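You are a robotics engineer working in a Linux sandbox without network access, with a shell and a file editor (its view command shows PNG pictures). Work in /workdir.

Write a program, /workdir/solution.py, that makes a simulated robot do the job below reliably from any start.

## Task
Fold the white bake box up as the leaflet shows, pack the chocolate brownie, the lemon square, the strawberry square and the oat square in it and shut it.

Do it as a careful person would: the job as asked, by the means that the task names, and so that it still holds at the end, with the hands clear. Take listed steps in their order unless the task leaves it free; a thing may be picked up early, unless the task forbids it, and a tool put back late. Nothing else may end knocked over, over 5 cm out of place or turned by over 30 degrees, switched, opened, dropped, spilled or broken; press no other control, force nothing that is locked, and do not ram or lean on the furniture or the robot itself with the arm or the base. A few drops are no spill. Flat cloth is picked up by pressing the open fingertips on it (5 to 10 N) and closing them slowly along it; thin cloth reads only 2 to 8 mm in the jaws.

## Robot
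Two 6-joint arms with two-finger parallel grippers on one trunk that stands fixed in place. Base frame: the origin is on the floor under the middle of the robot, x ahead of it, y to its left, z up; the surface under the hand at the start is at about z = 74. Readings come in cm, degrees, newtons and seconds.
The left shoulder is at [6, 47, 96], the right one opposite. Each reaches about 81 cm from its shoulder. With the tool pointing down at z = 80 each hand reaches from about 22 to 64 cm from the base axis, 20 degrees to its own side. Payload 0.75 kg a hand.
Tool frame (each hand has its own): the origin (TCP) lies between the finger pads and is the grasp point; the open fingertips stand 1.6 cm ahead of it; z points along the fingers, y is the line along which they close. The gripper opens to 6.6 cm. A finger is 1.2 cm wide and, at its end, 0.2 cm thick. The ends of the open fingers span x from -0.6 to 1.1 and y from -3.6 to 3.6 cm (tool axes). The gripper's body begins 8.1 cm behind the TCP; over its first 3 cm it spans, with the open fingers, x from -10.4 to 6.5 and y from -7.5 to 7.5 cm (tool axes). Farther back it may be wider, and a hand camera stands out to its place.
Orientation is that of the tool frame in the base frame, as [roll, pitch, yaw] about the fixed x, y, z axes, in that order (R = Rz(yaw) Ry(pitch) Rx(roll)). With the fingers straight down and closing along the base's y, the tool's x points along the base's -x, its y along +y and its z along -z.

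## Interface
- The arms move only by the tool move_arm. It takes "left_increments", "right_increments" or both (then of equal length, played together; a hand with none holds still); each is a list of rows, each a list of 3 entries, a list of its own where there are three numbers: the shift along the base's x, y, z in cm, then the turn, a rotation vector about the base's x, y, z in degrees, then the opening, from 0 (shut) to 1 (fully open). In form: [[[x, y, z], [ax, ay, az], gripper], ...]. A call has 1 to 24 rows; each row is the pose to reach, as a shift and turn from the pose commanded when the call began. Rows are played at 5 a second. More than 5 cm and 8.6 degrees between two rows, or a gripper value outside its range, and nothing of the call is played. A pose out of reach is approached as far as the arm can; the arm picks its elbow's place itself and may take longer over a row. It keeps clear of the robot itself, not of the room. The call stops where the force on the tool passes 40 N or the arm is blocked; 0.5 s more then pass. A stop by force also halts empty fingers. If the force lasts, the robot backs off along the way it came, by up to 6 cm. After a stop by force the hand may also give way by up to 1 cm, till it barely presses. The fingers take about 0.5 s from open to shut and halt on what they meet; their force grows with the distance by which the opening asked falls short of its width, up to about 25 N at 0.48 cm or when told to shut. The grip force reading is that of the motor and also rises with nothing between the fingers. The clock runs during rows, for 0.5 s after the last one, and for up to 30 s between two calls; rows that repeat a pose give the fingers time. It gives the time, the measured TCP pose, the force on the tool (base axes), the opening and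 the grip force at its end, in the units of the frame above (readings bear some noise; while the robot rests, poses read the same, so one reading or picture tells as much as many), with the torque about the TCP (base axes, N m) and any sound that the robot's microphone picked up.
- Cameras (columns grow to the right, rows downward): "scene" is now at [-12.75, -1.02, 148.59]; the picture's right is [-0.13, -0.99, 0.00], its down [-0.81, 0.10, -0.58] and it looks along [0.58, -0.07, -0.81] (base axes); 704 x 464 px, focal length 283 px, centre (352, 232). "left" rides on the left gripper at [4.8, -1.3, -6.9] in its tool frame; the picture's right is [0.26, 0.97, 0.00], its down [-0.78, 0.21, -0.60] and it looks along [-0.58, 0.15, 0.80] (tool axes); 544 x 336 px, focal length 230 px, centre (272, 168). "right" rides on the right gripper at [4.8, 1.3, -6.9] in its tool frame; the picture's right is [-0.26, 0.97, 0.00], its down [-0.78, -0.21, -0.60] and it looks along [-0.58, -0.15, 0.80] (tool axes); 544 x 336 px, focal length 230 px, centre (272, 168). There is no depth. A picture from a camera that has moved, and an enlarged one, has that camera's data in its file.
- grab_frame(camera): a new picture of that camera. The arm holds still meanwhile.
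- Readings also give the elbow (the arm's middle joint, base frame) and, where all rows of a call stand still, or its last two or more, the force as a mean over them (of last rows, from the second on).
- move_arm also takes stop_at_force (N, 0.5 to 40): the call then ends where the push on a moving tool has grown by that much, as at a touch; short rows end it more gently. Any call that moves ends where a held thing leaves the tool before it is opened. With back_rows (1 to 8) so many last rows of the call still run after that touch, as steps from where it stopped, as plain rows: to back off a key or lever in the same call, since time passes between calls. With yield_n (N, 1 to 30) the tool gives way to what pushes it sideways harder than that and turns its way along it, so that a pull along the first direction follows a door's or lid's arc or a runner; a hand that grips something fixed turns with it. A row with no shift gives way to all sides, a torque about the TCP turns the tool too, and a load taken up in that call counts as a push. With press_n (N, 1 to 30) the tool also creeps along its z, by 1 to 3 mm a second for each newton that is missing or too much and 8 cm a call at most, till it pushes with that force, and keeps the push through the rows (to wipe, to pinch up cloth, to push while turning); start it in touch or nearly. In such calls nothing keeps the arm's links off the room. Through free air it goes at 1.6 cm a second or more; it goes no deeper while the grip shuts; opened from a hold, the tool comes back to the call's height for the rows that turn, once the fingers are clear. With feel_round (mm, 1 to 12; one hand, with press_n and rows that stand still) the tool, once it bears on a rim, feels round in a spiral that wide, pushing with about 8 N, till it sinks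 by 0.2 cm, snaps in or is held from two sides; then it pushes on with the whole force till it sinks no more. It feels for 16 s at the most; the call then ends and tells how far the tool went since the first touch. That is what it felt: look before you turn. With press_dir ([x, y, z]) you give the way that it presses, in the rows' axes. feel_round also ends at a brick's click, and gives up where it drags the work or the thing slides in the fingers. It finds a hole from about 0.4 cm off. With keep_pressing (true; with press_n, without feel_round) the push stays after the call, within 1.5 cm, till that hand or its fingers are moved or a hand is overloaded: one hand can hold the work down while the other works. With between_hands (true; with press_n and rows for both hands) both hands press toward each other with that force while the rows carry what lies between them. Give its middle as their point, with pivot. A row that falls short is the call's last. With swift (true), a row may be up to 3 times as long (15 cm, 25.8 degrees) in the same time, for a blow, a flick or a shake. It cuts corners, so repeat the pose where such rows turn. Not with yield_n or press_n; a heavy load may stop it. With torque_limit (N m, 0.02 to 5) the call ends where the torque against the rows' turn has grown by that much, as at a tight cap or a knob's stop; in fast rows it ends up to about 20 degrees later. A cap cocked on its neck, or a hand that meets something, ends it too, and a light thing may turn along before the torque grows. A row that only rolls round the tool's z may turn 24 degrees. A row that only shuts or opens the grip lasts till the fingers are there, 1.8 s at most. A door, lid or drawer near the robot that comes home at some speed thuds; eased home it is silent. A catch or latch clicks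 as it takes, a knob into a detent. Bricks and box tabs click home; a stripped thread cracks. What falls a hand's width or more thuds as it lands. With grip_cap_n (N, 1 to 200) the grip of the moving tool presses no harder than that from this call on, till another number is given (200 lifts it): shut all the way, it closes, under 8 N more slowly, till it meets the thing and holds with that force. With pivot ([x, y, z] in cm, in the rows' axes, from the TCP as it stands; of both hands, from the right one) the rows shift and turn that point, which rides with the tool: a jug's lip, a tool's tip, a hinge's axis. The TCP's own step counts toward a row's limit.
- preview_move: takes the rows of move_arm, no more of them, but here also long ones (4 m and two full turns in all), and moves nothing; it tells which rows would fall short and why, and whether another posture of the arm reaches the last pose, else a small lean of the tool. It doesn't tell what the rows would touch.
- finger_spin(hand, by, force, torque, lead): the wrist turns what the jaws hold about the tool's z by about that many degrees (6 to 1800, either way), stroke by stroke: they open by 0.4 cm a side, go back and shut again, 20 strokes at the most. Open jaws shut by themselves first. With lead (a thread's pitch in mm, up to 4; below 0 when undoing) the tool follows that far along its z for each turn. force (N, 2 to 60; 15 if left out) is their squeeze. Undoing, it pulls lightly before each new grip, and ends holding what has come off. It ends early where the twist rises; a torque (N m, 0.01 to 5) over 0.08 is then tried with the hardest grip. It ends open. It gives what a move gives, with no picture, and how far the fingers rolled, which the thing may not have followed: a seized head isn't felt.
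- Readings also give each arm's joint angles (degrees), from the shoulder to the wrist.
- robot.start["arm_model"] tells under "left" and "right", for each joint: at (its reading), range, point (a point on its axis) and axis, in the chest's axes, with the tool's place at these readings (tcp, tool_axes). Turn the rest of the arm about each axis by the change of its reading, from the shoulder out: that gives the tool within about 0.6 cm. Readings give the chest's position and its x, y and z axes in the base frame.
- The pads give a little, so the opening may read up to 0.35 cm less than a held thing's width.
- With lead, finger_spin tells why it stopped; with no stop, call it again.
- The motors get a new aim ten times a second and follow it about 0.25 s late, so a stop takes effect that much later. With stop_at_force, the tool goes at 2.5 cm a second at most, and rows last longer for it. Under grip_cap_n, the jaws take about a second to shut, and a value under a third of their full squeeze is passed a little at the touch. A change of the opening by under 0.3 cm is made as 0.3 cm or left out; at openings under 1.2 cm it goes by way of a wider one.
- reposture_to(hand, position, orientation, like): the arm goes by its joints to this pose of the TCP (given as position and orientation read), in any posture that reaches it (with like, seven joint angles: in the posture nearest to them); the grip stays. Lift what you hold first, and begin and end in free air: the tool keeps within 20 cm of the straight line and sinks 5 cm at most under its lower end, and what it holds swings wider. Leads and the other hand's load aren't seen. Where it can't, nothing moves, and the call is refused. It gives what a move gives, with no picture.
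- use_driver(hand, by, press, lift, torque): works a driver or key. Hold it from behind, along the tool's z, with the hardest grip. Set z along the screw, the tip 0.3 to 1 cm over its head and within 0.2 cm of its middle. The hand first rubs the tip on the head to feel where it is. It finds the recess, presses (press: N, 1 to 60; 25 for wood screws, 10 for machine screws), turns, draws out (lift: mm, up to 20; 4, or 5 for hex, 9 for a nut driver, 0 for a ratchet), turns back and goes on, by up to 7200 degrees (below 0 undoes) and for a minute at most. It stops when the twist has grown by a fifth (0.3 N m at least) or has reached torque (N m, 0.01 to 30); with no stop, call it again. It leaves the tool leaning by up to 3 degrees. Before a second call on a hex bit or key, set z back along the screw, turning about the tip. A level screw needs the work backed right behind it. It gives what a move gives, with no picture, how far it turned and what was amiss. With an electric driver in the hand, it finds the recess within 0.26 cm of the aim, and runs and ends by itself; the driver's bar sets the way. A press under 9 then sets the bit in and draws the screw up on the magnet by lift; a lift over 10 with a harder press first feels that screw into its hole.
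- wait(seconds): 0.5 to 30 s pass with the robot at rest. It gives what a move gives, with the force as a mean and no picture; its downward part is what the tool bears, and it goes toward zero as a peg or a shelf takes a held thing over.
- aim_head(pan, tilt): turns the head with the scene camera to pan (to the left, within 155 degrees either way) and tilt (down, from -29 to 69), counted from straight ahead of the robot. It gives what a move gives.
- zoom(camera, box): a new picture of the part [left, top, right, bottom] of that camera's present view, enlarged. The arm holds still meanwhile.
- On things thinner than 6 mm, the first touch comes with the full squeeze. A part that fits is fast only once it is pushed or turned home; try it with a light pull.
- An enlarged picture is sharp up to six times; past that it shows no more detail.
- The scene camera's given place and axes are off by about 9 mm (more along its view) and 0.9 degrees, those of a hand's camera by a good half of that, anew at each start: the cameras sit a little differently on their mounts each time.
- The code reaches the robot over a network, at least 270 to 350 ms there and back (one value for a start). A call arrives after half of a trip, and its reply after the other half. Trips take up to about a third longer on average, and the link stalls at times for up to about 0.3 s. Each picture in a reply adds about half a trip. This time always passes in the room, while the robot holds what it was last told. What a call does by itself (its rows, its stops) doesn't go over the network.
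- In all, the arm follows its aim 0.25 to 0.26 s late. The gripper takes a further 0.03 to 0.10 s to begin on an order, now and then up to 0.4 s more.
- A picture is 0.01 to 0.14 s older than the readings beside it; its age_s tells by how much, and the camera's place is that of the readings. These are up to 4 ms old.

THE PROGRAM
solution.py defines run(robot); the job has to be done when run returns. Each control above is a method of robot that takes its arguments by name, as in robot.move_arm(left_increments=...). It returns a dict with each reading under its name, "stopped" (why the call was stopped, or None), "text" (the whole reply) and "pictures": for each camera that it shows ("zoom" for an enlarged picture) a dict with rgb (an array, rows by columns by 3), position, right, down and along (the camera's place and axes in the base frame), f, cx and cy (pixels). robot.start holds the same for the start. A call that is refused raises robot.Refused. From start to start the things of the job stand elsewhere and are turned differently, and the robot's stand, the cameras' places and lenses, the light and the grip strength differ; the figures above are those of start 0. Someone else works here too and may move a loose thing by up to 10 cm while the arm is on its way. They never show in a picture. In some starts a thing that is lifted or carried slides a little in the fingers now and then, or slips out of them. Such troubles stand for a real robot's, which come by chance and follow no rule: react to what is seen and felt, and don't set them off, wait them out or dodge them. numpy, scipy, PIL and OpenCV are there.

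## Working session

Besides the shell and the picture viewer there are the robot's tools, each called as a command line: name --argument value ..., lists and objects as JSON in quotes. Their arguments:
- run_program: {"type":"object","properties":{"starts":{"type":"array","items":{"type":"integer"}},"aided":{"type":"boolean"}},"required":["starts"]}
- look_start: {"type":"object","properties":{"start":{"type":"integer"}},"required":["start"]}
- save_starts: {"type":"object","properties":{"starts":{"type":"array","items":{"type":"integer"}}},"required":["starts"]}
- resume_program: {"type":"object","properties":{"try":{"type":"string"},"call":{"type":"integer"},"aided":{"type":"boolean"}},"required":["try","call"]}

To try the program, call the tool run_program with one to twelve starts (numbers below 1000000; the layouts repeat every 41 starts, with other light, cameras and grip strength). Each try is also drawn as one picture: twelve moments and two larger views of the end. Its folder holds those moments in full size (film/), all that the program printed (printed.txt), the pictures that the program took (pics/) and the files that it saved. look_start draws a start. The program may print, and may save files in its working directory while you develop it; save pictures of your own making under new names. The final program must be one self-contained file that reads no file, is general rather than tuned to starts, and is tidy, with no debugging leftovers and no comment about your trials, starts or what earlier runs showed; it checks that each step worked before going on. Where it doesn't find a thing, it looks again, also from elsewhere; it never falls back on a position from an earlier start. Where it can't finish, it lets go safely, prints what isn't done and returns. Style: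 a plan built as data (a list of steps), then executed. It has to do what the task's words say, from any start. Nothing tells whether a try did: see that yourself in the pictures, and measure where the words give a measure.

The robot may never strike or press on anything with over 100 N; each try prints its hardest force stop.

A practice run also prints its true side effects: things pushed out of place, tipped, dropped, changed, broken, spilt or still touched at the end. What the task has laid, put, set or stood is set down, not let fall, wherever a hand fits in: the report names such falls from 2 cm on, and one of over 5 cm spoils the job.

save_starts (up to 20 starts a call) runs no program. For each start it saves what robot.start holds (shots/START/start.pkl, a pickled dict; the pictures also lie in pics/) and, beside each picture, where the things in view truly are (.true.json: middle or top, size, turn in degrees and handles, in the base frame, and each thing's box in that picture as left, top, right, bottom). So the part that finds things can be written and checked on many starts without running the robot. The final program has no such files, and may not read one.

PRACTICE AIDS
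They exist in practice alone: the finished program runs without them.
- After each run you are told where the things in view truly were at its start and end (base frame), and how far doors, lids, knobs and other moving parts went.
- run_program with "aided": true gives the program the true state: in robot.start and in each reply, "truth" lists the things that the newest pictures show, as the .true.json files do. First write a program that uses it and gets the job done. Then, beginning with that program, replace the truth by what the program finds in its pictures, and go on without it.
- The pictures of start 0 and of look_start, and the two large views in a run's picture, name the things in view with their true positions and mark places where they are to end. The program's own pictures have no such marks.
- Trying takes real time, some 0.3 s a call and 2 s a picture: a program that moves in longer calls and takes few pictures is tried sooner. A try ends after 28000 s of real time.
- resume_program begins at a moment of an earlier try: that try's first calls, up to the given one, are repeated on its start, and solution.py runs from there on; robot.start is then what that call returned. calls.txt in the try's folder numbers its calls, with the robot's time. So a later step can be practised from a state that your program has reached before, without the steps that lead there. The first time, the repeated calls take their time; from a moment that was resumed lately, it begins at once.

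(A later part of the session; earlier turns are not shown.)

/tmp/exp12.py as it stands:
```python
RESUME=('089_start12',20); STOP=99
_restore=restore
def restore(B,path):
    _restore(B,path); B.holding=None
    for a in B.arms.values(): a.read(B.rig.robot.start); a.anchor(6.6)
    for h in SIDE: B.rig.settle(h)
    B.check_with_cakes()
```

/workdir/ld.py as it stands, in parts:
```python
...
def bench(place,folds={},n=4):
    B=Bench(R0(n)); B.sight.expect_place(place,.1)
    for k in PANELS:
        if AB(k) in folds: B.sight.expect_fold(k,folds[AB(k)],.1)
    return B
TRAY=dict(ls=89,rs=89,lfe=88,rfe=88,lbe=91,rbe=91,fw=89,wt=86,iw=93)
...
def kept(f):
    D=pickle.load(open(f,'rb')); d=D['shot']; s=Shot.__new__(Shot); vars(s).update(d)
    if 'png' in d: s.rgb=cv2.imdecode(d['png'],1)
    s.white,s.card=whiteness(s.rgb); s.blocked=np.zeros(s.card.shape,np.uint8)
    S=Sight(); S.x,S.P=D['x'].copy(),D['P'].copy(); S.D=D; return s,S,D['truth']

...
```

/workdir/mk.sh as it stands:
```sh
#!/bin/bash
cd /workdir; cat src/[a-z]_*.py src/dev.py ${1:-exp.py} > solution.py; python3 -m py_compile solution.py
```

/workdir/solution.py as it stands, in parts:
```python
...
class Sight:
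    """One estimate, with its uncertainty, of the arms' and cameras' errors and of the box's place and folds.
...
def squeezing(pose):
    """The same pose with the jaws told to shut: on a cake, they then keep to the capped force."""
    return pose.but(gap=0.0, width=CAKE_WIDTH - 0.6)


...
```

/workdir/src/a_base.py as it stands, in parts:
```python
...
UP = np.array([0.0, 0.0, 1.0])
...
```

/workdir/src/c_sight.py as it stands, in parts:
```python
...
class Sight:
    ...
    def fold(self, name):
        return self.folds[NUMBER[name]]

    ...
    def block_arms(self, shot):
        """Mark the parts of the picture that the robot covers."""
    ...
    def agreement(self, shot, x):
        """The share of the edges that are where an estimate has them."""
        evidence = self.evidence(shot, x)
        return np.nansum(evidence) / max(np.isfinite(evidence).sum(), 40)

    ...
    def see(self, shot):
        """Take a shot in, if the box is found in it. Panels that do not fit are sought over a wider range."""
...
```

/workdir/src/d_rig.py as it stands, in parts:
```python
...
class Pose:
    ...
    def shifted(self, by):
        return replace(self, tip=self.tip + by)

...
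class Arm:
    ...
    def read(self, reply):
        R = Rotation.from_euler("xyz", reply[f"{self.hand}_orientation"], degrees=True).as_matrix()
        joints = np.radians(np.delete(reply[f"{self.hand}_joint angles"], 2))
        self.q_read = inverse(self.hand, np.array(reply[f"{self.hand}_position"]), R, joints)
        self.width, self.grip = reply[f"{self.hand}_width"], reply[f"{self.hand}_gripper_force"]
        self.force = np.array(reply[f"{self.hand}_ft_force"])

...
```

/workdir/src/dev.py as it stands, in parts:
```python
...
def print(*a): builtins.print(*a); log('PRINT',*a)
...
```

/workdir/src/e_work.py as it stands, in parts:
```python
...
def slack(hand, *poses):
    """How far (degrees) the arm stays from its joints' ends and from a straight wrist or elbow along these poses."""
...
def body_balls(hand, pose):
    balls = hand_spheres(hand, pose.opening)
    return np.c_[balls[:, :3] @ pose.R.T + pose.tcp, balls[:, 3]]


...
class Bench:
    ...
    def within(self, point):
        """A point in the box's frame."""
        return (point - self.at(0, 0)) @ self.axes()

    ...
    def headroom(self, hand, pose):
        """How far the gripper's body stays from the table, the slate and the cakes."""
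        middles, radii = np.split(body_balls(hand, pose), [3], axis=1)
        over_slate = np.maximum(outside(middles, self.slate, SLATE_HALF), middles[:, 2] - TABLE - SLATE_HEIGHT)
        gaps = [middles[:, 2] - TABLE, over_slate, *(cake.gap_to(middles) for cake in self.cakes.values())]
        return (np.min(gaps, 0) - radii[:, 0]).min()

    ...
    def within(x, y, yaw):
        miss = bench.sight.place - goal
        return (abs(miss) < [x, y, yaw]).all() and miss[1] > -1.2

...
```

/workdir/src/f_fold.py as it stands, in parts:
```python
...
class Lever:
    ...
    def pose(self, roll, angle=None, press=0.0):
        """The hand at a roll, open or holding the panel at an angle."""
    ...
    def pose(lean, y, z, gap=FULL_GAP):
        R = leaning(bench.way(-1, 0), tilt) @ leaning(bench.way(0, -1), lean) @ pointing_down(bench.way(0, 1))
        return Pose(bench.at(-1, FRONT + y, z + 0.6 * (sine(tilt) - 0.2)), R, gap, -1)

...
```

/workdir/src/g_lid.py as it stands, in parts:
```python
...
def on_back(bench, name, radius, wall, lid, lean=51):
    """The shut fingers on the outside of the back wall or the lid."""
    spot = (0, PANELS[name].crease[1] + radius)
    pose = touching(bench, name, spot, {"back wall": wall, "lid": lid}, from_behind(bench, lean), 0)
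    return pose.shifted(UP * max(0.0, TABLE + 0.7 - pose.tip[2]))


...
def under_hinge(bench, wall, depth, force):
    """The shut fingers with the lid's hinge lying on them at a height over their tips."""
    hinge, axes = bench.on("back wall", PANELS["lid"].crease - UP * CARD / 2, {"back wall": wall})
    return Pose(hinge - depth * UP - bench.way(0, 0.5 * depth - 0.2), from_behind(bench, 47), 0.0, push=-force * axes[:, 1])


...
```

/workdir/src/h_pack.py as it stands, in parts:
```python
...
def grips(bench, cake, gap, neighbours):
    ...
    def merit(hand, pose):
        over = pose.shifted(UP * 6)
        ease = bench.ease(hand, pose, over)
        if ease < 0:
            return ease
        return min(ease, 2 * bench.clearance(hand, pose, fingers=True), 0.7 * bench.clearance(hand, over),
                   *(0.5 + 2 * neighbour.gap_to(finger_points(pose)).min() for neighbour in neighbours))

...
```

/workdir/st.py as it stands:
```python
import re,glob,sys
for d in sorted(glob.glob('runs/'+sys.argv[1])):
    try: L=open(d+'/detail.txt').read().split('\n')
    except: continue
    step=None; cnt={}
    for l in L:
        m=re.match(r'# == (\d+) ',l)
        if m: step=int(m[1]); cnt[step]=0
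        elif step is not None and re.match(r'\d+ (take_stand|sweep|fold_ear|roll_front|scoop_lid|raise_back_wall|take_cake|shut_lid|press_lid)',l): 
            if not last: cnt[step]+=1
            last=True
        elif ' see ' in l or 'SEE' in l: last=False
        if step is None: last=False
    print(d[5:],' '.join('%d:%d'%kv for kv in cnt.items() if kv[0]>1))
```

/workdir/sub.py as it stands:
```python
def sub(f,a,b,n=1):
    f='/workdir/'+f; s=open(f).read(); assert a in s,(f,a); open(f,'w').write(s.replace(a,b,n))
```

```bash
cd /workdir; cat > e.py <<'E'
from sub import sub
sub('src/h_pack.py','over = pose.shifted(UP * 6)','over = pose.shifted(UP * 7)')
E
python3 e.py; ./mk.sh; python3 mock.py 4 | tail -1; cat > t25.py <<'E'
exec(open('/workdir/ld.py').read())
for k in('0615','0633','0651'):
    s,S,T=kept(f'/workdir/runs/098_start14/keep/{k}_see.pkl'); S.block_arms(s); print(S.see(s),S.fold('left lid wing'),T['left lid wing']['now'],S.agreement(s,S.x))
B=bench((32,5,0),{**TRAY,'bw':12,'lid':53,'llw':94,'rlw':94,'lf':55})
for w in(12,24,36,48): p=under_hinge(B,w,1.04,6); print(w,B.within(p.tip),B.headroom('left',p) if B.slate is not None else (body_balls('left',p)[:,2]-body_balls('left',p)[:,3]).min()-74,slack('left',p))
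for w in(30,42,54,66): print(w,B.within(on_back(B,'back wall',3.8,w,50).tip))
E
python3 t25.py; cp exp12.py.txt exp.py; ./mk.sh
```

```text
4 38,25,0 35,14,10 40,15,0 31,4,0 | cR12:0.73 cR12:0.73 cR12:0.73 cR12:0.73 cR12:0.73 cR12:0.73 cR12:0.73 cR12:0.73 cR12:0.73 cR12:0.73 cR12:0.73 cR12:0.73 cR12:0.73 cR12:0.73 | 
True 82.962102342733 81.3 0.9145429947548697
True 38.95543772551903 38.9 0.9366499401146783
True 24.99946436679632 25.1 0.946950644156435
12 [ 0.   13.25  0.  ] 1.3283076299575356 27.735336724926203
24 [ 0.   12.96  1.01] 2.332122712711424 27.25044439563267
36 [ 0.   12.46  1.93] 3.25304502828493 26.680110072889008
48 [ 0.   11.79  2.73] 4.050825852411947 26.02978918210347
30 [ 0.   12.46  1.15]
42 [ 0.   11.95  2.17]
54 [ 0.   11.25  2.96]
66 [ 0.   10.5   3.49]
```

resume_program --try "089_start12" --call 955 --aided true

```text
start 12: the program ran to its end; ended at 2448 s after 70 calls; force stops 0; side effects: none; picture: runs/099_start12/film.png
truly, at the start (base frame, cm): white bake box middle [39.9, 23.0, 74.1], turned -12.0 degrees; chocolate brownie middle [42.5, -22.9, 76.2], turned -71.0 degrees; white bake box inside top [39.9, 23.1, 74.3], turned -12.0 degrees; lemon square middle [50.2, -19.9, 76.2], turned -78.0 degrees; strawberry square middle [58.3, -18.4, 76.2], turned -72.0 degrees; oat square middle [66.0, -15.5, 76.2], turned -76.0 degrees; slate board middle [54.3, -19.2, 74.6], turned -74.0 degrees; white bake box left front ear middle [27.2, 14.2, 74.1], turned to -0.0 degrees (shut 90.0, open 0.0); white bake box front wall middle [37.6, 12.1, 74.1], turned to -0.0 degrees (shut 90.0, open 0.0); white bake box wall top middle [37.0, 9.4, 74.1], turned to -0.0 degrees (shut 90.0, open 0.0); white bake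 box inner wall middle [36.4, 6.7, 74.1], turned to 0.0 degrees (shut 90.0, open 0.0); white bake box left side middle [29.5, 25.2, 74.1], turned to 0.0 degrees (shut 90.0, open 0.0); white bake box right front ear middle [47.9, 9.8, 74.1], turned to -0.0 degrees (shut 90.0, open 0.0); white bake box right side middle [50.3, 20.8, 74.1], turned to 0.0 degrees (shut 90.0, open 0.0); white bake box left back ear middle [31.8, 36.0, 74.1], turned to 0.0 degrees (shut 90.0, open 0.0); white bake box back wall middle [42.2, 33.9, 74.1], turned to -0.0 degrees (shut 90.0, open 0.0)
truly, at the end (base frame, cm): white bake box middle [32.5, 3.3, 74.1], turned 3.0 degrees; cutlery cup middle [47.7, -78.0, 79.0], turned -90.0 degrees
truly, parts that move: white bake box left front ear turns from 90 (shut) to 0 (open) degrees: -0 at the start, -0 to 89.6 on the way, 89.6 at the end; white bake box front wall turns from 90 (shut) to 0 (open) degrees: -0 at the start, -0 to 90.5 on the way, 89.5 at the end; white bake box wall top turns from 90 (shut) to 0 (open) degrees: -0 at the start, -0 to 78.8 on the way, 78.6 at the end; white bake box inner wall turns from 90 (shut) to 0 (open) degrees: 0 at the start, 0 to 100.4 on the way, 100.4 at the end; white bake box left side turns from 90 (shut) to 0 (open) degrees: 0 at the start, 0 to 89.2 on the way, 89.2 at the end; white bake box right front ear turns from 90 (shut) to 0 (open) degrees: -0 at the start, -0 to -0 on the way, -0 at the end; white bake box right side turns from 90 (shut) to 0 (open) degrees: 0 at the start, 0 to 89.2 on the way, 89.2 at the end; white bake box left back ear turns from 90 (shut) to 0 (open) degrees: 0 at the start, 0 to 92.3 on the way, 89.7 at the end
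The box is folded, packed and shut.
```

```bash
cd /workdir; grep "take_cake\|carry\|lay_cake\|!!" runs/099_start12/detail.txt | cut -c1-110; cat runs/099_start12/log.txt | cut -c1-150; : > exp.py; ./mk.sh
```

```text
866 take_cake R 33.0,-21.4,4.2 e -0.0,-0.0,-0.2 w6.60 g0 F-1,-0,1 box 0.2,0.5,1.0 
869 take_cake R 33.0,-21.3,2.0 e -0.1,0.1,0.1 w6.60 g0 F-8,-5,3 box 0.2,0.5,1.0 
870 take_cake R 33.2,-21.2,2.0 e 0.1,0.2,0.1 w5.78 g0 F-7,-5,2 box 0.2,0.5,1.0 
871 take_cake R 33.3,-21.3,2.1 e 0.2,0.1,0.1 w4.39 g2 F-7,-4,2 box 0.2,0.5,1.0 
872 take_cake R 33.0,-21.3,3.1 e -0.1,0.1,-0.4 w4.39 g2 F8,6,-4 box 0.2,0.5,1.0 
873 carry R 33.0,-21.3,5.3 e -0.1,0.1,-0.3 w4.39 g2 F-1,-1,-4 box 0.2,0.5,1.0 
874 carry R 3.6,3.4,8.2 e 0.0,0.1,-0.0 w4.39 g1 F-3,-9,-0 box 0.2,0.5,1.0 bw=32
876 lay_cake R 3.4,3.1,3.4 e -0.1,-0.2,-0.2 w4.39 g1 F-0,-1,1 box 0.2,0.5,1.0 
878 lay_cake R 3.6,3.5,1.4 e 0.0,0.2,0.1 w4.39 g2 F-2,-6,1 box 0.2,0.5,1.0 
882 lay_cake R 3.6,3.5,1.9 e 0.1,0.2,0.5 w5.49 g0 F-1,-2,-2 box 0.2,0.5,1.0 
883 lay_cake R 3.6,-0.5,8.5 e 0.1,0.2,0.3 w5.49 g0 F3,7,-1 box 0.2,0.5,1.0 
  853 see 0.97 at 31.8,3.8,2 box 0.2,0.5,1.0 fw=89 wt=83(79?) iw=97(100?) bw=31 lid=48 lf=54 ls=89 lfe=86(91?) lbe=90 llw=98(95?) rs=88 rfe=87(91?) rb
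  cakes cho -3.4,3.0,2 f0.94 (0.4,0.4) lem 3.2,-3.3,1 f0.73 (0.4,0.4) str -3.4,-3.0,2 f0.73 (0.5,0.3) oat 65.4,-16.3,12 f0.63 (0.6,0.8) slate [ 53.5 -
== 20 pack the cakes call 862 t9
  886 see 0.97  box 0.2,0.5,1.0
  cakes cho -3.4,3.0,2 f0.90 (0.4,0.4) lem 3.2,-3.3,1 f0.74 (0.3,0.4) str -3.4,-3.0,2 f0.73 (0.5,0.4) oat 3.3,3.4,2 f0.70 (0.2,0.4) slate [ 53.5 -19.5
== 21 shut the lid call 892 t50
  903 see 0.97  box 0.2,0.5,1.0 wt=83(79) iw=97(100) bw=88 lid=69
  920 see 0.92 at 32.3,3.0,3 box 0.2,0.3,0.5 lid=89(92?) lf=91(87?)
== 22 press the lid home call 920 t147
PRINT The box is folded, packed and shut.
end call 920 t147
```

```bash
cd /workdir
cp solution.py old/sol_100.py
```

```text
(no output)
```

run_program --starts '[1,14,16,6,7,9,10,11,13,15,17,19]' --aided true

```text
start 1: the program ran to its end; ended at 2193 s after 904 calls; force stops 1, the hardest at 40 N; side effects: none; picture: runs/100_start1/film.png
truly, at the start (base frame, cm): white bake box middle [36.7, 26.0, 74.1], turned -16.0 degrees; chocolate brownie middle [32.9, -25.0, 76.2], turned -16.0 degrees; white bake box inside top [36.7, 26.2, 74.3], turned -16.0 degrees; lemon square middle [34.9, -17.0, 76.2], turned -23.0 degrees; strawberry square middle [38.4, -9.6, 76.2], turned -17.0 degrees; oat square middle [40.3, -1.6, 76.2], turned -21.0 degrees; white bake box wall top middle [32.9, 12.6, 74.1], turned to -0.0 degrees (shut 90.0, open 0.0); white bake box front wall middle [33.7, 15.3, 74.1], turned to -0.0 degrees (shut 90.0, open 0.0); white bake box inner wall middle [32.2, 10.0, 74.1], turned to 0.0 degrees (shut 90.0, open 0.0); slate board middle [36.6, -13.3, 74.6], turned -19.0 degrees; white bake box left front ear middle [23.4, 18.1, 74.1], turned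 to -0.0 degrees (shut 90.0, open 0.0); white bake box right front ear middle [43.8, 12.3, 74.1], turned to -0.0 degrees (shut 90.0, open 0.0); white bake box left side middle [26.5, 28.9, 74.1], turned to 0.0 degrees (shut 90.0, open 0.0); white bake box right side middle [46.9, 23.2, 74.1], turned to 0.0 degrees (shut 90.0, open 0.0); white bake box back wall middle [39.7, 36.8, 74.1], turned to -0.0 degrees (shut 90.0, open 0.0); white bake box left back ear middle [29.5, 39.6, 74.1], turned to 0.0 degrees (shut 90.0, open 0.0)
truly, at the end (base frame, cm): white bake box middle [32.9, 13.7, 74.1], turned 4.0 degrees; oat square middle [29.6, 16.7, 75.3], turned -86.0 degrees; cutlery cup middle [42.7, -73.0, 79.0], turned -90.0 degrees
truly, parts that move: white bake box wall top turns from 90 (shut) to 0 (open) degrees: -0 at the start, -0.2 to 81.8 on the way, 80.5 at the end; white bake box front wall turns from 90 (shut) to 0 (open) degrees: -0 at the start, -3.4 to 97.1 on the way, 89.5 at the end; white bake box inner wall turns from 90 (shut) to 0 (open) degrees: 0 at the start, 0 to 146.3 on the way, 98.6 at the end; white bake box left front ear turns from 90 (shut) to 0 (open) degrees: -0 at the start, -14.3 to 156.7 on the way, 89.6 at the end; white bake box right front ear turns from 90 (shut) to 0 (open) degrees: -0 at the start, -13.4 to 162.7 on the way, 89.6 at the end; white bake box left side turns from 90 (shut) to 0 (open) degrees: 0 at the start, 0 to 143.1 on the way, 89.3 at the end; white bake box right side turns from 90 (shut) to 0 (open) degrees: 0 at the start, 0 to 143 on the way, 89.3 at the end; white bake box back wall turns from 90 (shut) to 0 (open) degrees: -0 at the start, -1.6 to 90.6 on the way, 87.4 at the end
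The box is folded, packed and shut.

start 14: the program ran to its end; ended at 2414 s after 984 calls; force stops 2, the hardest at 40 N; side effects: none; picture: runs/100_start14/film.png
truly, at the start (base frame, cm): white bake box middle [45.2, 21.5, 74.1], turned -3.0 degrees; chocolate brownie middle [48.9, -17.6, 76.2], turned 53.0 degrees; white bake box inside top [45.2, 21.7, 74.3], turned -3.0 degrees; lemon square middle [42.1, -12.9, 76.2], turned 46.0 degrees; strawberry square middle [36.3, -7.1, 76.2], turned 52.0 degrees; oat square middle [29.5, -2.4, 76.2], turned 48.0 degrees; slate board middle [39.2, -10.0, 74.6], turned 50.0 degrees; white bake box left front ear middle [34.0, 10.9, 74.1], turned to -0.0 degrees (shut 90.0, open 0.0); white bake box left side middle [34.6, 22.1, 74.1], turned to 0.0 degrees (shut 90.0, open 0.0); white bake box inner wall middle [44.3, 4.9, 74.1], turned to 0.0 degrees (shut 90.0, open 0.0); white bake box front wall middle [44.6, 10.4, 74.1], turned to -0.0 degrees (shut 90.0, open 0.0); white bake box wall top middle [44.4, 7.6, 74.1], turned to -0.0 degrees (shut 90.0, open 0.0); white bake box left back ear middle [35.2, 33.1, 74.1], turned to 0.0 degrees (shut 90.0, open 0.0); white bake box right front ear middle [55.2, 9.7, 74.1], turned to -0.0 degrees (shut 90.0, open 0.0); white bake box back wall middle [45.8, 32.6, 74.1], turned to -0.0 degrees (shut 90.0, open 0.0); white bake box right side middle [55.8, 21.0, 74.1], turned to 0.0 degrees (shut 90.0, open 0.0)
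truly, at the end (base frame, cm): white bake box middle [33.0, 14.3, 74.1], turned 3.0 degrees; oat square middle [36.2, 12.2, 75.3], turned -87.0 degrees; cutlery cup middle [42.7, -63.0, 79.0], turned -90.0 degrees; white bake box left back ear middle [27.1, 22.4, 76.6], turned to 89.7 degrees (shut 90.0, open 0.0); white bake box back wall middle [32.5, 23.1, 76.6], turned to 87.5 degrees (shut 90.0, open 0.0)
truly, parts that move: white bake box left front ear turns from 90 (shut) to 0 (open) degrees: -0 at the start, -10.2 to 158.2 on the way, 89.6 at the end; white bake box left side turns from 90 (shut) to 0 (open) degrees: 0 at the start, 0 to 141.2 on the way, 89.4 at the end; white bake box inner wall turns from 90 (shut) to 0 (open) degrees: 0 at the start, 0 to 145.7 on the way, 100.7 at the end; white bake box front wall turns from 90 (shut) to 0 (open) degrees: -0 at the start, -2.8 to 100.8 on the way, 89.5 at the end; white bake box wall top turns from 90 (shut) to 0 (open) degrees: -0 at the start, -0.2 to 80.4 on the way, 78.3 at the end; white bake box left back ear turns from 90 (shut) to 0 (open) degrees: 0 at the start, -10.4 to 172 on the way, 89.7 at the end; white bake box right front ear turns from 90 (shut) to 0 (open) degrees: -0 at the start, -12.6 to 160.5 on the way, 89.6 at the end; white bake box back wall turns from 90 (shut) to 0 (open) degrees: -0 at the start, -1.6 to 90.5 on the way, 87.5 at the end
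raise the back wall: a move ended early (stopped in row 6 (left hand): the force on the tool passed its limit at 40 N (the readings are from after the stop); the commanded pose is now the measured one)
The box is folded, packed and shut.

start 16: the program ran to its end; ended at 2448 s after 1019 calls; force stops 0; side effects: none; picture: runs/100_start16/film.png
truly, at the start (base frame, cm): white bake box middle [27.0, 19.4, 74.1], turned 11.0 degrees; chocolate brownie middle [54.6, -2.3, 76.2], turned 117.0 degrees; white bake box inside top [27.0, 19.6, 74.3], turned 11.0 degrees; lemon square middle [47.4, -6.3, 76.2], turned 110.0 degrees; strawberry square middle [39.6, -8.8, 76.2], turned 116.0 degrees; oat square middle [32.4, -12.8, 76.2], turned 112.0 degrees; slate board middle [43.5, -7.5, 74.6], turned 114.0 degrees; white bake box right side middle [37.5, 21.4, 74.1], turned to 0.0 degrees (shut 90.0, open 0.0); white bake box front wall middle [29.1, 8.5, 74.1], turned to -0.0 degrees (shut 90.0, open 0.0); white bake box right front ear middle [39.6, 10.4, 74.1], turned to -0.0 degrees (shut 90.0, open 0.0); white bake box wall top middle [29.6, 5.8, 74.1], turned to -0.0 degrees (shut 90.0, open 0.0); white bake box inner wall middle [30.2, 3.1, 74.1], turned to -0.0 degrees (shut 90.0, open 0.0); white bake box back wall middle [24.9, 30.4, 74.1], turned to -0.0 degrees (shut 90.0, open 0.0); white bake box right back ear middle [35.4, 32.3, 74.1], turned to 0.0 degrees (shut 90.0, open 0.0); white bake box lid middle [23.0, 40.8, 74.1], turned to 0.0 degrees (shut 90.0, open 0.0); white bake box right lid wing middle [32.3, 42.9, 74.1], turned to 0.0 degrees (shut 90.0, open 0.0)
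truly, at the end (base frame, cm): white bake box middle [32.7, 6.9, 74.1], turned 4.0 degrees; strawberry square middle [35.8, 10.7, 75.3], turned -177.0 degrees; oat square middle [29.3, 10.0, 75.3], turned -86.0 degrees; cutlery cup middle [42.7, -73.0, 79.0], turned -90.0 degrees
truly, parts that move: white bake box right side turns from 90 (shut) to 0 (open) degrees: 0 at the start, 0 to 144.1 on the way, 88.8 at the end; white bake box front wall turns from 90 (shut) to 0 (open) degrees: -0 at the start, -1.5 to 91.5 on the way, 89.5 at the end; white bake box right front ear turns from 90 (shut) to 0 (open) degrees: -0 at the start, -16.2 to 158.3 on the way, 89.6 at the end; white bake box wall top turns from 90 (shut) to 0 (open) degrees: -0 at the start, -0.2 to 82 on the way, 80.5 at the end; white bake box inner wall turns from 90 (shut) to 0 (open) degrees: -0 at the start, -0 to 145.9 on the way, 98.5 at the end; white bake box back wall turns from 90 (shut) to 0 (open) degrees: -0 at the start, -2.4 to 90.5 on the way, 87.3 at the end; white bake box right back ear turns from 90 (shut) to 0 (open) degrees: 0 at the start, -16.5 to 172 on the way, 89.4 at the end; white bake box lid turns from 90 (shut) to 0 (open) degrees: 0 at the start, -0.3 to 92.8 on the way, 90.4 at the end
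shut the lid: the box has been moved
The box is folded, packed and shut.

start 6: the program ran to its end; ended at 2790 s after 1144 calls; force stops 3, the hardest at 44 N; side effects: none; picture: runs/100_start6/film.png
truly, at the start (base frame, cm): white bake box middle [33.6, -3.8, 74.1], turned 24.0 degrees; chocolate brownie middle [29.0, -31.8, 76.2], turned -80.0 degrees; white bake box inside top [33.6, -3.6, 74.3], turned 24.0 degrees; lemon square middle [37.0, -30.1, 76.2], turned -87.0 degrees; strawberry square middle [45.3, -29.9, 76.2], turned -81.0 degrees; oat square middle [53.3, -28.2, 76.2], turned -85.0 degrees; white bake box left side middle [23.9, -8.1, 74.1], turned to -0.0 degrees (shut 90.0, open 0.0); white bake box back wall middle [29.1, 6.4, 74.1], turned to -0.0 degrees (shut 90.0, open 0.0); white bake box right side middle [43.3, 0.6, 74.1], turned to 0.0 degrees (shut 90.0, open 0.0); white bake box front wall middle [38.2, -13.9, 74.1], turned to -0.0 degrees (shut 90.0, open 0.0); white bake box left front ear middle [28.5, -18.4, 74.1], turned to -0.0 degrees (shut 90.0, open 0.0); white bake box right back ear middle [38.8, 10.7, 74.1], turned to 0.0 degrees (shut 90.0, open 0.0); white bake box wall top middle [39.3, -16.5, 74.1], turned to -0.0 degrees (shut 90.0, open 0.0); slate board middle [41.1, -30.0, 74.6], turned -83.0 degrees; white bake box lid middle [24.8, 16.1, 74.1], turned to -0.0 degrees (shut 90.0, open 0.0); white bake box inner wall middle [40.4, -19.0, 74.1], turned to 0.0 degrees (shut 90.0, open 0.0)
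truly, at the end (base frame, cm): white bake box middle [33.0, -4.8, 74.1], turned 0.0 degrees; white bake box inside top [33.0, -4.7, 74.3], turned 0.0 degrees; slate board middle [41.1, -30.0, 74.6], turned -83.0 degrees
truly, parts that move: white bake box left side turns from 90 (shut) to 0 (open) degrees: -0 at the start, -0 to 142.4 on the way, 88.8 at the end; white bake box back wall turns from 90 (shut) to 0 (open) degrees: -0 at the start, -1.8 to 90.5 on the way, 87.2 at the end; white bake box right side turns from 90 (shut) to 0 (open) degrees: 0 at the start, 0 to 143.9 on the way, 88.7 at the end; white bake box front wall turns from 90 (shut) to 0 (open) degrees: -0 at the start, -3.2 to 92.4 on the way, 89.5 at the end; white bake box left front ear turns from 90 (shut) to 0 (open) degrees: -0 at the start, -12.6 to 160.3 on the way, 89.6 at the end; white bake box right back ear turns from 90 (shut) to 0 (open) degrees: 0 at the start, -15.3 to 172 on the way, 89.4 at the end; white bake box wall top turns from 90 (shut) to 0 (open) degrees: -0 at the start, -0.2 to 81.9 on the way, 80 at the end; white bake box lid turns from 90 (shut) to 0 (open) degrees: -0 at the start, -0.6 to 92.5 on the way, 89.7 at the end
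raise the back wall: a move ended early (stopped in row 6 (left hand): the force on the tool passed its limit at 44 N (the readings are from after the stop); the commanded pose is now the measured one)
shut the lid: the box has been moved
shut the lid: the box has been moved
shut the lid: the box has been moved
The box is folded, packed and shut.

start 7: the program ran to its end; ended at 2435 s after 977 calls; force stops 0; side effects: none; picture: runs/100_start7/film.png
truly, at the start (base frame, cm): white bake box middle [29.8, 16.1, 74.1], turned 8.0 degrees; chocolate brownie middle [35.7, -17.7, 76.2], turned -144.0 degrees; white bake box inside top [29.8, 16.2, 74.3], turned 8.0 degrees; lemon square middle [40.8, -24.1, 76.2], turned -151.0 degrees; strawberry square middle [44.7, -31.4, 76.2], turned -145.0 degrees; oat square middle [49.9, -37.8, 76.2], turned -149.0 degrees; white bake box front wall middle [31.3, 5.0, 74.1], turned to -0.0 degrees (shut 90.0, open 0.0); white bake box wall top middle [31.7, 2.3, 74.1], turned to -0.0 degrees (shut 90.0, open 0.0); white bake box inner wall middle [32.0, -0.4, 74.1], turned to 0.0 degrees (shut 90.0, open 0.0); white bake box right front ear middle [41.8, 6.3, 74.1], turned to -0.0 degrees (shut 90.0, open 0.0); white bake box right side middle [40.4, 17.5, 74.1], turned to 0.0 degrees (shut 90.0, open 0.0); white bake box left front ear middle [20.8, 3.5, 74.1], turned to -0.0 degrees (shut 90.0, open 0.0); slate board middle [42.8, -27.7, 74.6], turned -147.0 degrees; white bake box left side middle [19.3, 14.7, 74.1], turned to 0.0 degrees (shut 90.0, open 0.0); white bake box back wall middle [28.4, 27.1, 74.1], turned to -0.0 degrees (shut 90.0, open 0.0); white bake box right back ear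 middle [38.9, 28.4, 74.1], turned to 0.0 degrees (shut 90.0, open 0.0)
truly, at the end (base frame, cm): white bake box middle [31.2, 2.8, 74.1], turned 2.0 degrees; white bake box inside top [31.2, 3.0, 74.3], turned 2.0 degrees; cutlery cup middle [42.7, -83.0, 79.0], turned -90.0 degrees
truly, parts that move: white bake box front wall turns from 90 (shut) to 0 (open) degrees: -0 at the start, -2.2 to 93.8 on the way, 89.5 at the end; white bake box wall top turns from 90 (shut) to 0 (open) degrees: -0 at the start, -0.1 to 81 on the way, 79.3 at the end; white bake box inner wall turns from 90 (shut) to 0 (open) degrees: 0 at the start, 0 to 145.7 on the way, 99.7 at the end; white bake box right front ear turns from 90 (shut) to 0 (open) degrees: -0 at the start, -15.7 to 158.4 on the way, 89.6 at the end; white bake box right side turns from 90 (shut) to 0 (open) degrees: 0 at the start, 0 to 144 on the way, 88.7 at the end; white bake box left front ear turns from 90 (shut) to 0 (open) degrees: -0 at the start, -13.5 to 160.5 on the way, 89.6 at the end; white bake box left side turns from 90 (shut) to 0 (open) degrees: 0 at the start, 0 to 142.7 on the way, 88.9 at the end; white bake box back wall turns from 90 (shut) to 0 (open) degrees: -0 at the start, -1.8 to 90.5 on the way, 87.2 at the end
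The box is folded, packed and shut.

start 9: the program ran to its end; ended at 2647 s after 1094 calls; force stops 2, the hardest at 48 N; side effects: none; picture: runs/100_start9/film.png
truly, at the start (base frame, cm): white bake box middle [37.4, 17.1, 74.1], turned -17.0 degrees; chocolate brownie middle [63.6, -20.1, 76.2], turned 61.0 degrees; white bake box inside top [37.5, 17.3, 74.3], turned -17.0 degrees; lemon square middle [56.2, -16.5, 76.2], turned 54.0 degrees; strawberry square middle [49.7, -11.5, 76.2], turned 60.0 degrees; oat square middle [42.3, -7.9, 76.2], turned 56.0 degrees; slate board middle [52.9, -14.0, 74.6], turned 58.0 degrees; white bake box left front ear middle [24.1, 9.3, 74.1], turned to -0.0 degrees (shut 90.0, open 0.0); white bake box front wall middle [34.3, 6.4, 74.1], turned to -0.0 degrees (shut 90.0, open 0.0); white bake box wall top middle [33.5, 3.8, 74.1], turned to -0.0 degrees (shut 90.0, open 0.0); white bake box left side middle [27.2, 20.1, 74.1], turned to 0.0 degrees (shut 90.0, open 0.0); white bake box inner wall middle [32.7, 1.1, 74.1], turned to 0.0 degrees (shut 90.0, open 0.0); white bake box right front ear middle [44.4, 3.3, 74.1], turned to -0.0 degrees (shut 90.0, open 0.0); white bake box left back ear middle [30.4, 30.7, 74.1], turned to 0.0 degrees (shut 90.0, open 0.0); white bake box right side middle [47.6, 14.1, 74.1], turned to 0.0 degrees (shut 90.0, open 0.0); white bake box back wall middle [40.6, 27.8, 74.1], turned to -0.0 degrees (shut 90.0, open 0.0)
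truly, at the end (base frame, cm): white bake box middle [32.3, 6.7, 74.1], turned 4.0 degrees; oat square middle [29.2, 9.8, 75.3], turned -87.0 degrees; cutlery cup middle [42.7, -73.0, 79.0], turned -90.0 degrees
truly, parts that move: white bake box left front ear turns from 90 (shut) to 0 (open) degrees: -0 at the start, -14.1 to 157.2 on the way, 89.6 at the end; white bake box front wall turns from 90 (shut) to 0 (open) degrees: -0 at the start, -2.3 to 94.8 on the way, 89.5 at the end; white bake box wall top turns from 90 (shut) to 0 (open) degrees: -0 at the start, -0.2 to 80.7 on the way, 78.9 at the end; white bake box left side turns from 90 (shut) to 0 (open) degrees: 0 at the start, 0 to 143.1 on the way, 89.1 at the end; white bake box inner wall turns from 90 (shut) to 0 (open) degrees: 0 at the start, 0 to 144.8 on the way, 100.1 at the end; white bake box right front ear turns from 90 (shut) to 0 (open) degrees: -0 at the start, -14.2 to 162.2 on the way, 89.6 at the end; white bake box left back ear turns from 90 (shut) to 0 (open) degrees: 0 at the start, -14.4 to 171.4 on the way, 89.4 at the end; white bake box right side turns from 90 (shut) to 0 (open) degrees: 0 at the start, 0 to 143.4 on the way, 89.1 at the end
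pack the cakes: a move ended early (out of reach)
The box is folded, packed and shut.

start 10: the program ran to its end; ended at 2326 s after 997 calls; force stops 0; side effects: none; picture: runs/100_start10/film.png
truly, at the start (base frame, cm): white bake box middle [38.2, 12.4, 74.1], turned 11.0 degrees; chocolate brownie middle [63.3, -17.2, 76.2], turned 97.0 degrees; white bake box inside top [38.2, 12.5, 74.3], turned 11.0 degrees; lemon square middle [55.2, -18.6, 76.2], turned 90.0 degrees; strawberry square middle [47.0, -18.4, 76.2], turned 96.0 degrees; oat square middle [38.9, -19.8, 76.2], turned 92.0 degrees; white bake box front wall middle [40.3, 1.4, 74.1], turned to -0.0 degrees (shut 90.0, open 0.0); white bake box left front ear middle [29.9, -0.7, 74.1], turned to -0.0 degrees (shut 90.0, open 0.0); white bake box left side middle [27.8, 10.3, 74.1], turned to 0.0 degrees (shut 90.0, open 0.0); white bake box wall top middle [40.9, -1.3, 74.1], turned to -0.0 degrees (shut 90.0, open 0.0); white bake box inner wall middle [41.4, -4.0, 74.1], turned to 0.0 degrees (shut 90.0, open 0.0); slate board middle [51.1, -18.5, 74.6], turned 94.0 degrees; white bake box right front ear middle [50.8, 3.3, 74.1], turned to -0.0 degrees (shut 90.0, open 0.0); white bake box right side middle [48.6, 14.4, 74.1], turned to 0.0 degrees (shut 90.0, open 0.0); white bake box back wall middle [36.1, 23.3, 74.1], turned to -0.0 degrees (shut 90.0, open 0.0); white bake box left back ear middle [25.7, 21.2, 74.1], turned to 0.0 degrees (shut 90.0, open 0.0)
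truly, at the end (base frame, cm): white bake box middle [31.9, 2.9, 74.1], turned 3.0 degrees; white bake box inside top [31.9, 3.0, 74.3], turned 3.0 degrees; oat square middle [29.0, 0.0, 75.3], turned 3.0 degrees; cutlery cup middle [47.7, -78.0, 79.0], turned -90.0 degrees
truly, parts that move: white bake box front wall turns from 90 (shut) to 0 (open) degrees: -0 at the start, -2.9 to 90.6 on the way, 89.4 at the end; white bake box left front ear turns from 90 (shut) to 0 (open) degrees: -0 at the start, -11.3 to 159.5 on the way, 89.6 at the end; white bake box left side turns from 90 (shut) to 0 (open) degrees: 0 at the start, 0 to 141.7 on the way, 89.4 at the end; white bake box wall top turns from 90 (shut) to 0 (open) degrees: -0 at the start, -0.2 to 91.3 on the way, 90.2 at the end; white bake box inner wall turns from 90 (shut) to 0 (open) degrees: 0 at the start, 0 to 147.2 on the way, 89 at the end; white bake box right front ear turns from 90 (shut) to 0 (open) degrees: -0 at the start, -14.5 to 160.9 on the way, 89.6 at the end; white bake box right side turns from 90 (shut) to 0 (open) degrees: 0 at the start, 0 to 143.5 on the way, 89.4 at the end; white bake box back wall turns from 90 (shut) to 0 (open) degrees: -0 at the start, -1.7 to 90.5 on the way, 87.5 at the end
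pack the cakes: a cake is not where it was
pack the cakes: a cake is not where it was
pack the cakes: a cake is not where it was
pack the cakes: a cake is not where it was
The box is folded, packed and shut.

start 11: the program ran to its end; ended at 1153 s after 460 calls; force stops 0; side effects: none; picture: runs/100_start11/film.png
truly, at the start (base frame, cm): white bake box middle [32.5, 5.2, 74.1], turned -22.0 degrees; chocolate brownie middle [34.9, -19.1, 76.2], turned -115.0 degrees; white bake box inside top [32.6, 5.4, 74.3], turned -22.0 degrees; lemon square middle [42.5, -22.3, 76.2], turned -122.0 degrees; strawberry square middle [49.4, -26.9, 76.2], turned -116.0 degrees; oat square middle [57.0, -30.1, 76.2], turned -120.0 degrees; white bake box right side middle [42.3, 1.2, 74.1], turned to 0.0 degrees (shut 90.0, open 0.0); white bake box back wall middle [36.7, 15.5, 74.1], turned to -0.0 degrees (shut 90.0, open 0.0); white bake box front wall middle [28.3, -5.1, 74.1], turned to -0.0 degrees (shut 90.0, open 0.0); white bake box right back ear middle [46.5, 11.4, 74.1], turned to 0.0 degrees (shut 90.0, open 0.0); white bake box right front ear middle [38.0, -9.2, 74.1], turned to -0.0 degrees (shut 90.0, open 0.0); white bake box left side middle [22.7, 9.3, 74.1], turned to 0.0 degrees (shut 90.0, open 0.0); white bake box wall top middle [27.2, -7.6, 74.1], turned to -0.0 degrees (shut 90.0, open 0.0); slate board middle [45.9, -24.6, 74.6], turned -118.0 degrees; white bake box inner wall middle [26.1, -10.2, 74.1], turned to 0.0 degrees (shut 90.0, open 0.0); white bake box left back ear middle [26.9, 19.5, 74.1], turned to 0.0 degrees (shut 90.0, open 0.0)
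truly, at the end (base frame, cm): white bake box middle [38.4, 23.5, 74.2], turned -2.0 degrees; chocolate brownie middle [34.9, -19.1, 76.2], turned -115.0 degrees; white bake box inside top [38.4, 23.7, 74.3], turned -2.0 degrees; lemon square middle [42.5, -22.3, 76.2], turned -122.0 degrees; strawberry square middle [49.4, -26.9, 76.2], turned -116.0 degrees; oat square middle [57.0, -30.1, 76.2], turned -120.0 degrees; white bake box left lid wing middle [29.6, 45.9, 74.2], turned to 0.1 degrees (shut 90.0, open 0.0); white bake box lid flap middle [39.6, 55.4, 74.2], turned to 0.0 degrees (shut 90.0, open 0.0); white bake box lid middle [39.2, 45.2, 74.1], turned to 0.0 degrees (shut 90.0, open 0.0); white bake box left back ear middle [28.8, 35.0, 75.7], turned to 0.1 degrees (shut 90.0, open 0.0); white bake box right lid wing middle [48.8, 45.2, 74.2], turned to 0.1 degrees (shut 90.0, open 0.0); white bake box back wall middle [38.8, 34.6, 74.2], turned to -0.0 degrees (shut 90.0, open 0.0); white bake box right back ear middle [47.4, 34.2, 76.6], turned to -5.3 degrees (shut 90.0, open 0.0); cutlery cup middle [42.7, -88.0, 79.0], turned -90.0 degrees; white bake box left side middle [28.3, 23.9, 75.7], turned to 39.2 degrees (shut 90.0, open 0.0)
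truly, parts that move: white bake box right side turns from 90 (shut) to 0 (open) degrees: 0 at the start, 0 to 144.4 on the way, 83.9 at the end; white bake box back wall turns from 90 (shut) to 0 (open) degrees: -0 at the start, -0 to -0 on the way, -0 at the end; white bake box front wall turns from 90 (shut) to 0 (open) degrees: -0 at the start, -0 to 0.2 on the way, -0 at the end; white bake box right back ear turns from 90 (shut) to 0 (open) degrees: 0 at the start, -17.2 to 0.1 on the way, -5.3 at the end; white bake box right front ear turns from 90 (shut) to 0 (open) degrees: -0 at the start, -16.9 to -0 on the way, -5 at the end; white bake box left side turns from 90 (shut) to 0 (open) degrees: 0 at the start, 0 to 79.8 on the way, 39.2 at the end; white bake box wall top turns from 90 (shut) to 0 (open) degrees: -0 at the start, -0.2 to -0 on the way, -0 at the end; white bake box inner wall turns from 90 (shut) to 0 (open) degrees: 0 at the start, 0 to 0.2 on the way, 0 at the end
stand the left side up: a move ended early (out of reach)
stand the left side up: a move ended early (out of reach)
stand the left side up: a move ended early (out of reach)
stand the left side up: a move ended early (out of reach)
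stand the left side up: a move ended early (out of reach)
stand the left side up: a move ended early (out of reach)
Stopped at 'stand the left side up': its tries are used up. Not done: stand the left side up; turn the left back ear in; turn the right back ear in; turn the left front ear in; turn the right front ear in; crease the inner wall; raise the front wall; square the right side; square the left side; roll the inner wall into its slots; turn the left lid wing in; turn the right lid wing in; turn the lid flap in; crease the lid; raise the back wall; pack the cakes; shut the lid; press the lid home.

start 13: the program ran to its end; ended at 2375 s after 939 calls; force stops 6, the hardest at 48 N; side effects: none; picture: runs/100_start13/film.png
truly, at the start (base frame, cm): white bake box middle [42.5, 7.3, 74.1], turned -9.0 degrees; chocolate brownie middle [29.2, -17.9, 76.2], turned -96.0 degrees; white bake box inside top [42.5, 7.5, 74.3], turned -9.0 degrees; lemon square middle [37.5, -18.4, 76.2], turned -103.0 degrees; strawberry square middle [45.4, -20.5, 76.2], turned -97.0 degrees; oat square middle [53.7, -21.0, 76.2], turned -101.0 degrees; white bake box left side middle [32.0, 9.0, 74.1], turned to 0.0 degrees (shut 90.0, open 0.0); slate board middle [41.5, -19.4, 74.6], turned -99.0 degrees; white bake box left front ear middle [30.2, -2.1, 74.1], turned to -0.0 degrees (shut 90.0, open 0.0); white bake box front wall middle [40.7, -3.7, 74.1], turned to -0.0 degrees (shut 90.0, open 0.0); white bake box wall top middle [40.2, -6.4, 74.1], turned to -0.0 degrees (shut 90.0, open 0.0); white bake box left back ear middle [33.8, 19.9, 74.1], turned to 0.0 degrees (shut 90.0, open 0.0); white bake box inner wall middle [39.8,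 -9.1, 74.1], turned to 0.0 degrees (shut 90.0, open 0.0); white bake box back wall middle [44.2, 18.3, 74.1], turned to -0.0 degrees (shut 90.0, open 0.0); white bake box right side middle [52.9, 5.6, 74.1], turned to 0.0 degrees (shut 90.0, open 0.0); white bake box right front ear middle [51.1, -5.5, 74.1], turned to -0.0 degrees (shut 90.0, open 0.0)
truly, at the end (base frame, cm): white bake box middle [32.6, 1.4, 74.1], turned 0.0 degrees; chocolate brownie middle [29.2, -17.9, 76.2], turned -96.0 degrees; white bake box inside top [32.6, 1.6, 74.3], turned 0.0 degrees; lemon square middle [37.5, -18.4, 76.2], turned -103.0 degrees; strawberry square middle [45.4, -20.5, 76.2], turned -97.0 degrees; oat square middle [53.7, -21.0, 76.2], turned -101.0 degrees; white bake box lid flap middle [32.4, 23.1, 90.7], turned to 57.5 degrees (shut 90.0, open 0.0); cutlery cup middle [47.7, -83.0, 79.0], turned -90.0 degrees; white bake box lid middle [32.4, 19.4, 82.1], turned to 42.6 degrees (shut 90.0, open 0.0); white bake box left lid wing middle [25.0, 17.9, 83.4], turned to 97.8 degrees (shut 90.0, open 0.0)
truly, parts that move: white bake box left side turns from 90 (shut) to 0 (open) degrees: 0 at the start, 0 to 141.9 on the way, 88.8 at the end; white bake box left front ear turns from 90 (shut) to 0 (open) degrees: -0 at the start, -11.7 to 159.7 on the way, 89.6 at the end; white bake box front wall turns from 90 (shut) to 0 (open) degrees: -0 at the start, -3.5 to 90.6 on the way, 89.5 at the end; white bake box wall top turns from 90 (shut) to 0 (open) degrees: -0 at the start, -0.2 to 81.7 on the way, 80 at the end; white bake box left back ear turns from 90 (shut) to 0 (open) degrees: 0 at the start, -12 to 171 on the way, 90 at the end; white bake box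 inner wall turns from 90 (shut) to 0 (open) degrees: 0 at the start, -0.1 to 151.1 on the way, 99.1 at the end; white bake box back wall turns from 90 (shut) to 0 (open) degrees: -0 at the start, -1.9 to 22 on the way, 14.8 at the end; white bake box right side turns from 90 (shut) to 0 (open) degrees: 0 at the start, 0 to 143.3 on the way, 88.8 at the end
raise the back wall: a move ended early (stopped in row 6 (left hand): the force on the tool passed its limit at 44 N (the readings are from after the stop); the commanded pose is now the measured one)
raise the back wall: a move ended early (stopped in row 6 (left hand): the force on the tool passed its limit at 46 N (the readings are from after the stop); the commanded pose is now the measured one)
raise the back wall: a move ended early (stopped in row 6 (left hand): the force on the tool passed its limit at 42 N (the readings are from after the stop); the commanded pose is now the measured one)
raise the back wall: a move ended early (stopped in row 6 (left hand): the force on the tool passed its limit at 48 N (the readings are from after the stop); the commanded pose is now the measured one)
raise the back wall: a move ended early (stopped in row 6 (left hand): the force on the tool passed its limit at 46 N (the readings are from after the stop); the commanded pose is now the measured one)
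Stopped at 'raise the back wall': its tries are used up. Not done: raise the back wall; pack the cakes; shut the lid; press the lid home.

start 15: the program ran to its end; ended at 2929 s after 1189 calls; force stops 3, the hardest at 40 N; side effects: none; picture: runs/100_start15/film.png
truly, at the start (base frame, cm): white bake box middle [41.9, 8.1, 74.1], turned -8.0 degrees; chocolate brownie middle [56.8, -18.1, 76.2], turned 96.0 degrees; white bake box inside top [41.9, 8.3, 74.3], turned -8.0 degrees; lemon square middle [48.7, -19.3, 76.2], turned 89.0 degrees; strawberry square middle [40.5, -18.9, 76.2], turned 95.0 degrees; oat square middle [32.3, -20.2, 76.2], turned 91.0 degrees; slate board middle [44.6, -19.1, 74.6], turned 93.0 degrees; white bake box left side middle [31.4, 9.5, 74.1], turned to 0.0 degrees (shut 90.0, open 0.0); white bake box inner wall middle [39.6, -8.4, 74.1], turned to 0.0 degrees (shut 90.0, open 0.0); white bake box left back ear middle [32.9, 20.5, 74.1], turned to 0.0 degrees (shut 90.0, open 0.0); white bake box left front ear middle [29.8, -1.6, 74.1], turned to -0.0 degrees (shut 90.0, open 0.0); white bake box back wall middle [43.4, 19.1, 74.1], turned to -0.0 degrees (shut 90.0, open 0.0); white bake box front wall middle [40.4, -2.9, 74.1], turned to -0.0 degrees (shut 90.0, open 0.0); white bake box wall top middle [40.0, -5.7, 74.1], turned to -0.0 degrees (shut 90.0, open 0.0); white bake box right side middle [52.4, 6.7, 74.1], turned to 0.0 degrees (shut 90.0, open 0.0); white bake box right front ear middle [50.9, -4.5, 74.1], turned to -0.0 degrees (shut 90.0, open 0.0)
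truly, at the end (base frame, cm): white bake box middle [34.4, 3.1, 74.1], turned 0.0 degrees; white bake box inside top [34.4, 3.2, 74.3], turned 0.0 degrees; cutlery cup middle [52.7, -78.0, 79.0], turned -90.0 degrees
truly, parts that move: white bake box left side turns from 90 (shut) to 0 (open) degrees: 0 at the start, 0 to 141.3 on the way, 89 at the end; white bake box inner wall turns from 90 (shut) to 0 (open) degrees: 0 at the start, 0 to 144 on the way, 100.6 at the end; white bake box left back ear turns from 90 (shut) to 0 (open) degrees: 0 at the start, -10.8 to 172 on the way, 89.4 at the end; white bake box left front ear turns from 90 (shut) to 0 (open) degrees: -0 at the start, -10.6 to 157.8 on the way, 89.6 at the end; white bake box back wall turns from 90 (shut) to 0 (open) degrees: -0 at the start, -2.3 to 90.6 on the way, 88 at the end; white bake box front wall turns from 90 (shut) to 0 (open) degrees: -0 at the start, -3.5 to 95.5 on the way, 89.5 at the end; white bake box wall top turns from 90 (shut) to 0 (open) degrees: -0 at the start, -0.3 to 80.4 on the way, 78.4 at the end; white bake box right side turns from 90 (shut) to 0 (open) degrees: 0 at the start, 0 to 144.1 on the way, 88.7 at the end
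The box is folded, packed and shut.

start 17: the program ran to its end; ended at 2473 s after 1010 calls; force stops 1, the hardest at 40 N; side effects: none; picture: runs/100_start17/film.png
truly, at the start (base frame, cm): white bake box middle [31.4, 14.8, 74.1], turned 4.0 degrees; chocolate brownie middle [43.4, -15.1, 76.2], turned 179.0 degrees; white bake box inside top [31.4, 15.0, 74.3], turned 4.0 degrees; lemon square middle [43.7, -23.3, 76.2], turned 172.0 degrees; strawberry square middle [42.3, -31.4, 76.2], turned 178.0 degrees; oat square middle [42.5, -39.7, 76.2], turned 174.0 degrees; white bake box front wall middle [32.2, 3.7, 74.1], turned to -0.0 degrees (shut 90.0, open 0.0); white bake box wall top middle [32.4, 0.9, 74.1], turned to -0.0 degrees (shut 90.0, open 0.0); white bake box inner wall middle [32.6, -1.8, 74.1], turned to 0.0 degrees (shut 90.0, open 0.0); white bake box right front ear middle [42.8, 4.4, 74.1], turned to -0.0 degrees (shut 90.0, open 0.0); white bake box right side middle [42.0, 15.6, 74.1], turned to 0.0 degrees (shut 90.0, open 0.0); white bake box left front ear middle [21.7, 2.9, 74.1], turned to -0.0 degrees (shut 90.0, open 0.0); white bake box left side middle [20.8, 14.1, 74.1], turned to 0.0 degrees (shut 90.0, open 0.0); slate board middle [43.0, -27.4, 74.6], turned 176.0 degrees; white bake box back wall middle [30.6, 25.9, 74.1], turned to -0.0 degrees (shut 90.0, open 0.0); white bake box right back ear middle [41.2, 26.6, 74.1], turned to 0.0 degrees (shut 90.0, open 0.0)
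truly, at the end (base frame, cm): white bake box middle [31.3, 3.8, 74.1], turned 2.0 degrees; chocolate brownie middle [43.4, -15.1, 76.2], turned 179.0 degrees; white bake box inside top [31.3, 4.0, 74.3], turned 2.0 degrees; lemon square middle [43.7, -23.3, 76.2], turned 172.0 degrees; strawberry square middle [42.3, -31.4, 76.2], turned 178.0 degrees; oat square middle [42.5, -39.7, 76.2], turned 174.0 degrees; cutlery cup middle [42.7, -83.0, 79.0], turned -90.0 degrees; white bake box lid flap middle [30.9, 17.3, 94.6], turned to 54.7 degrees (shut 90.0, open 0.0); white bake box lid middle [30.9, 17.6, 85.1], turned to 46.0 degrees (shut 90.0, open 0.0)
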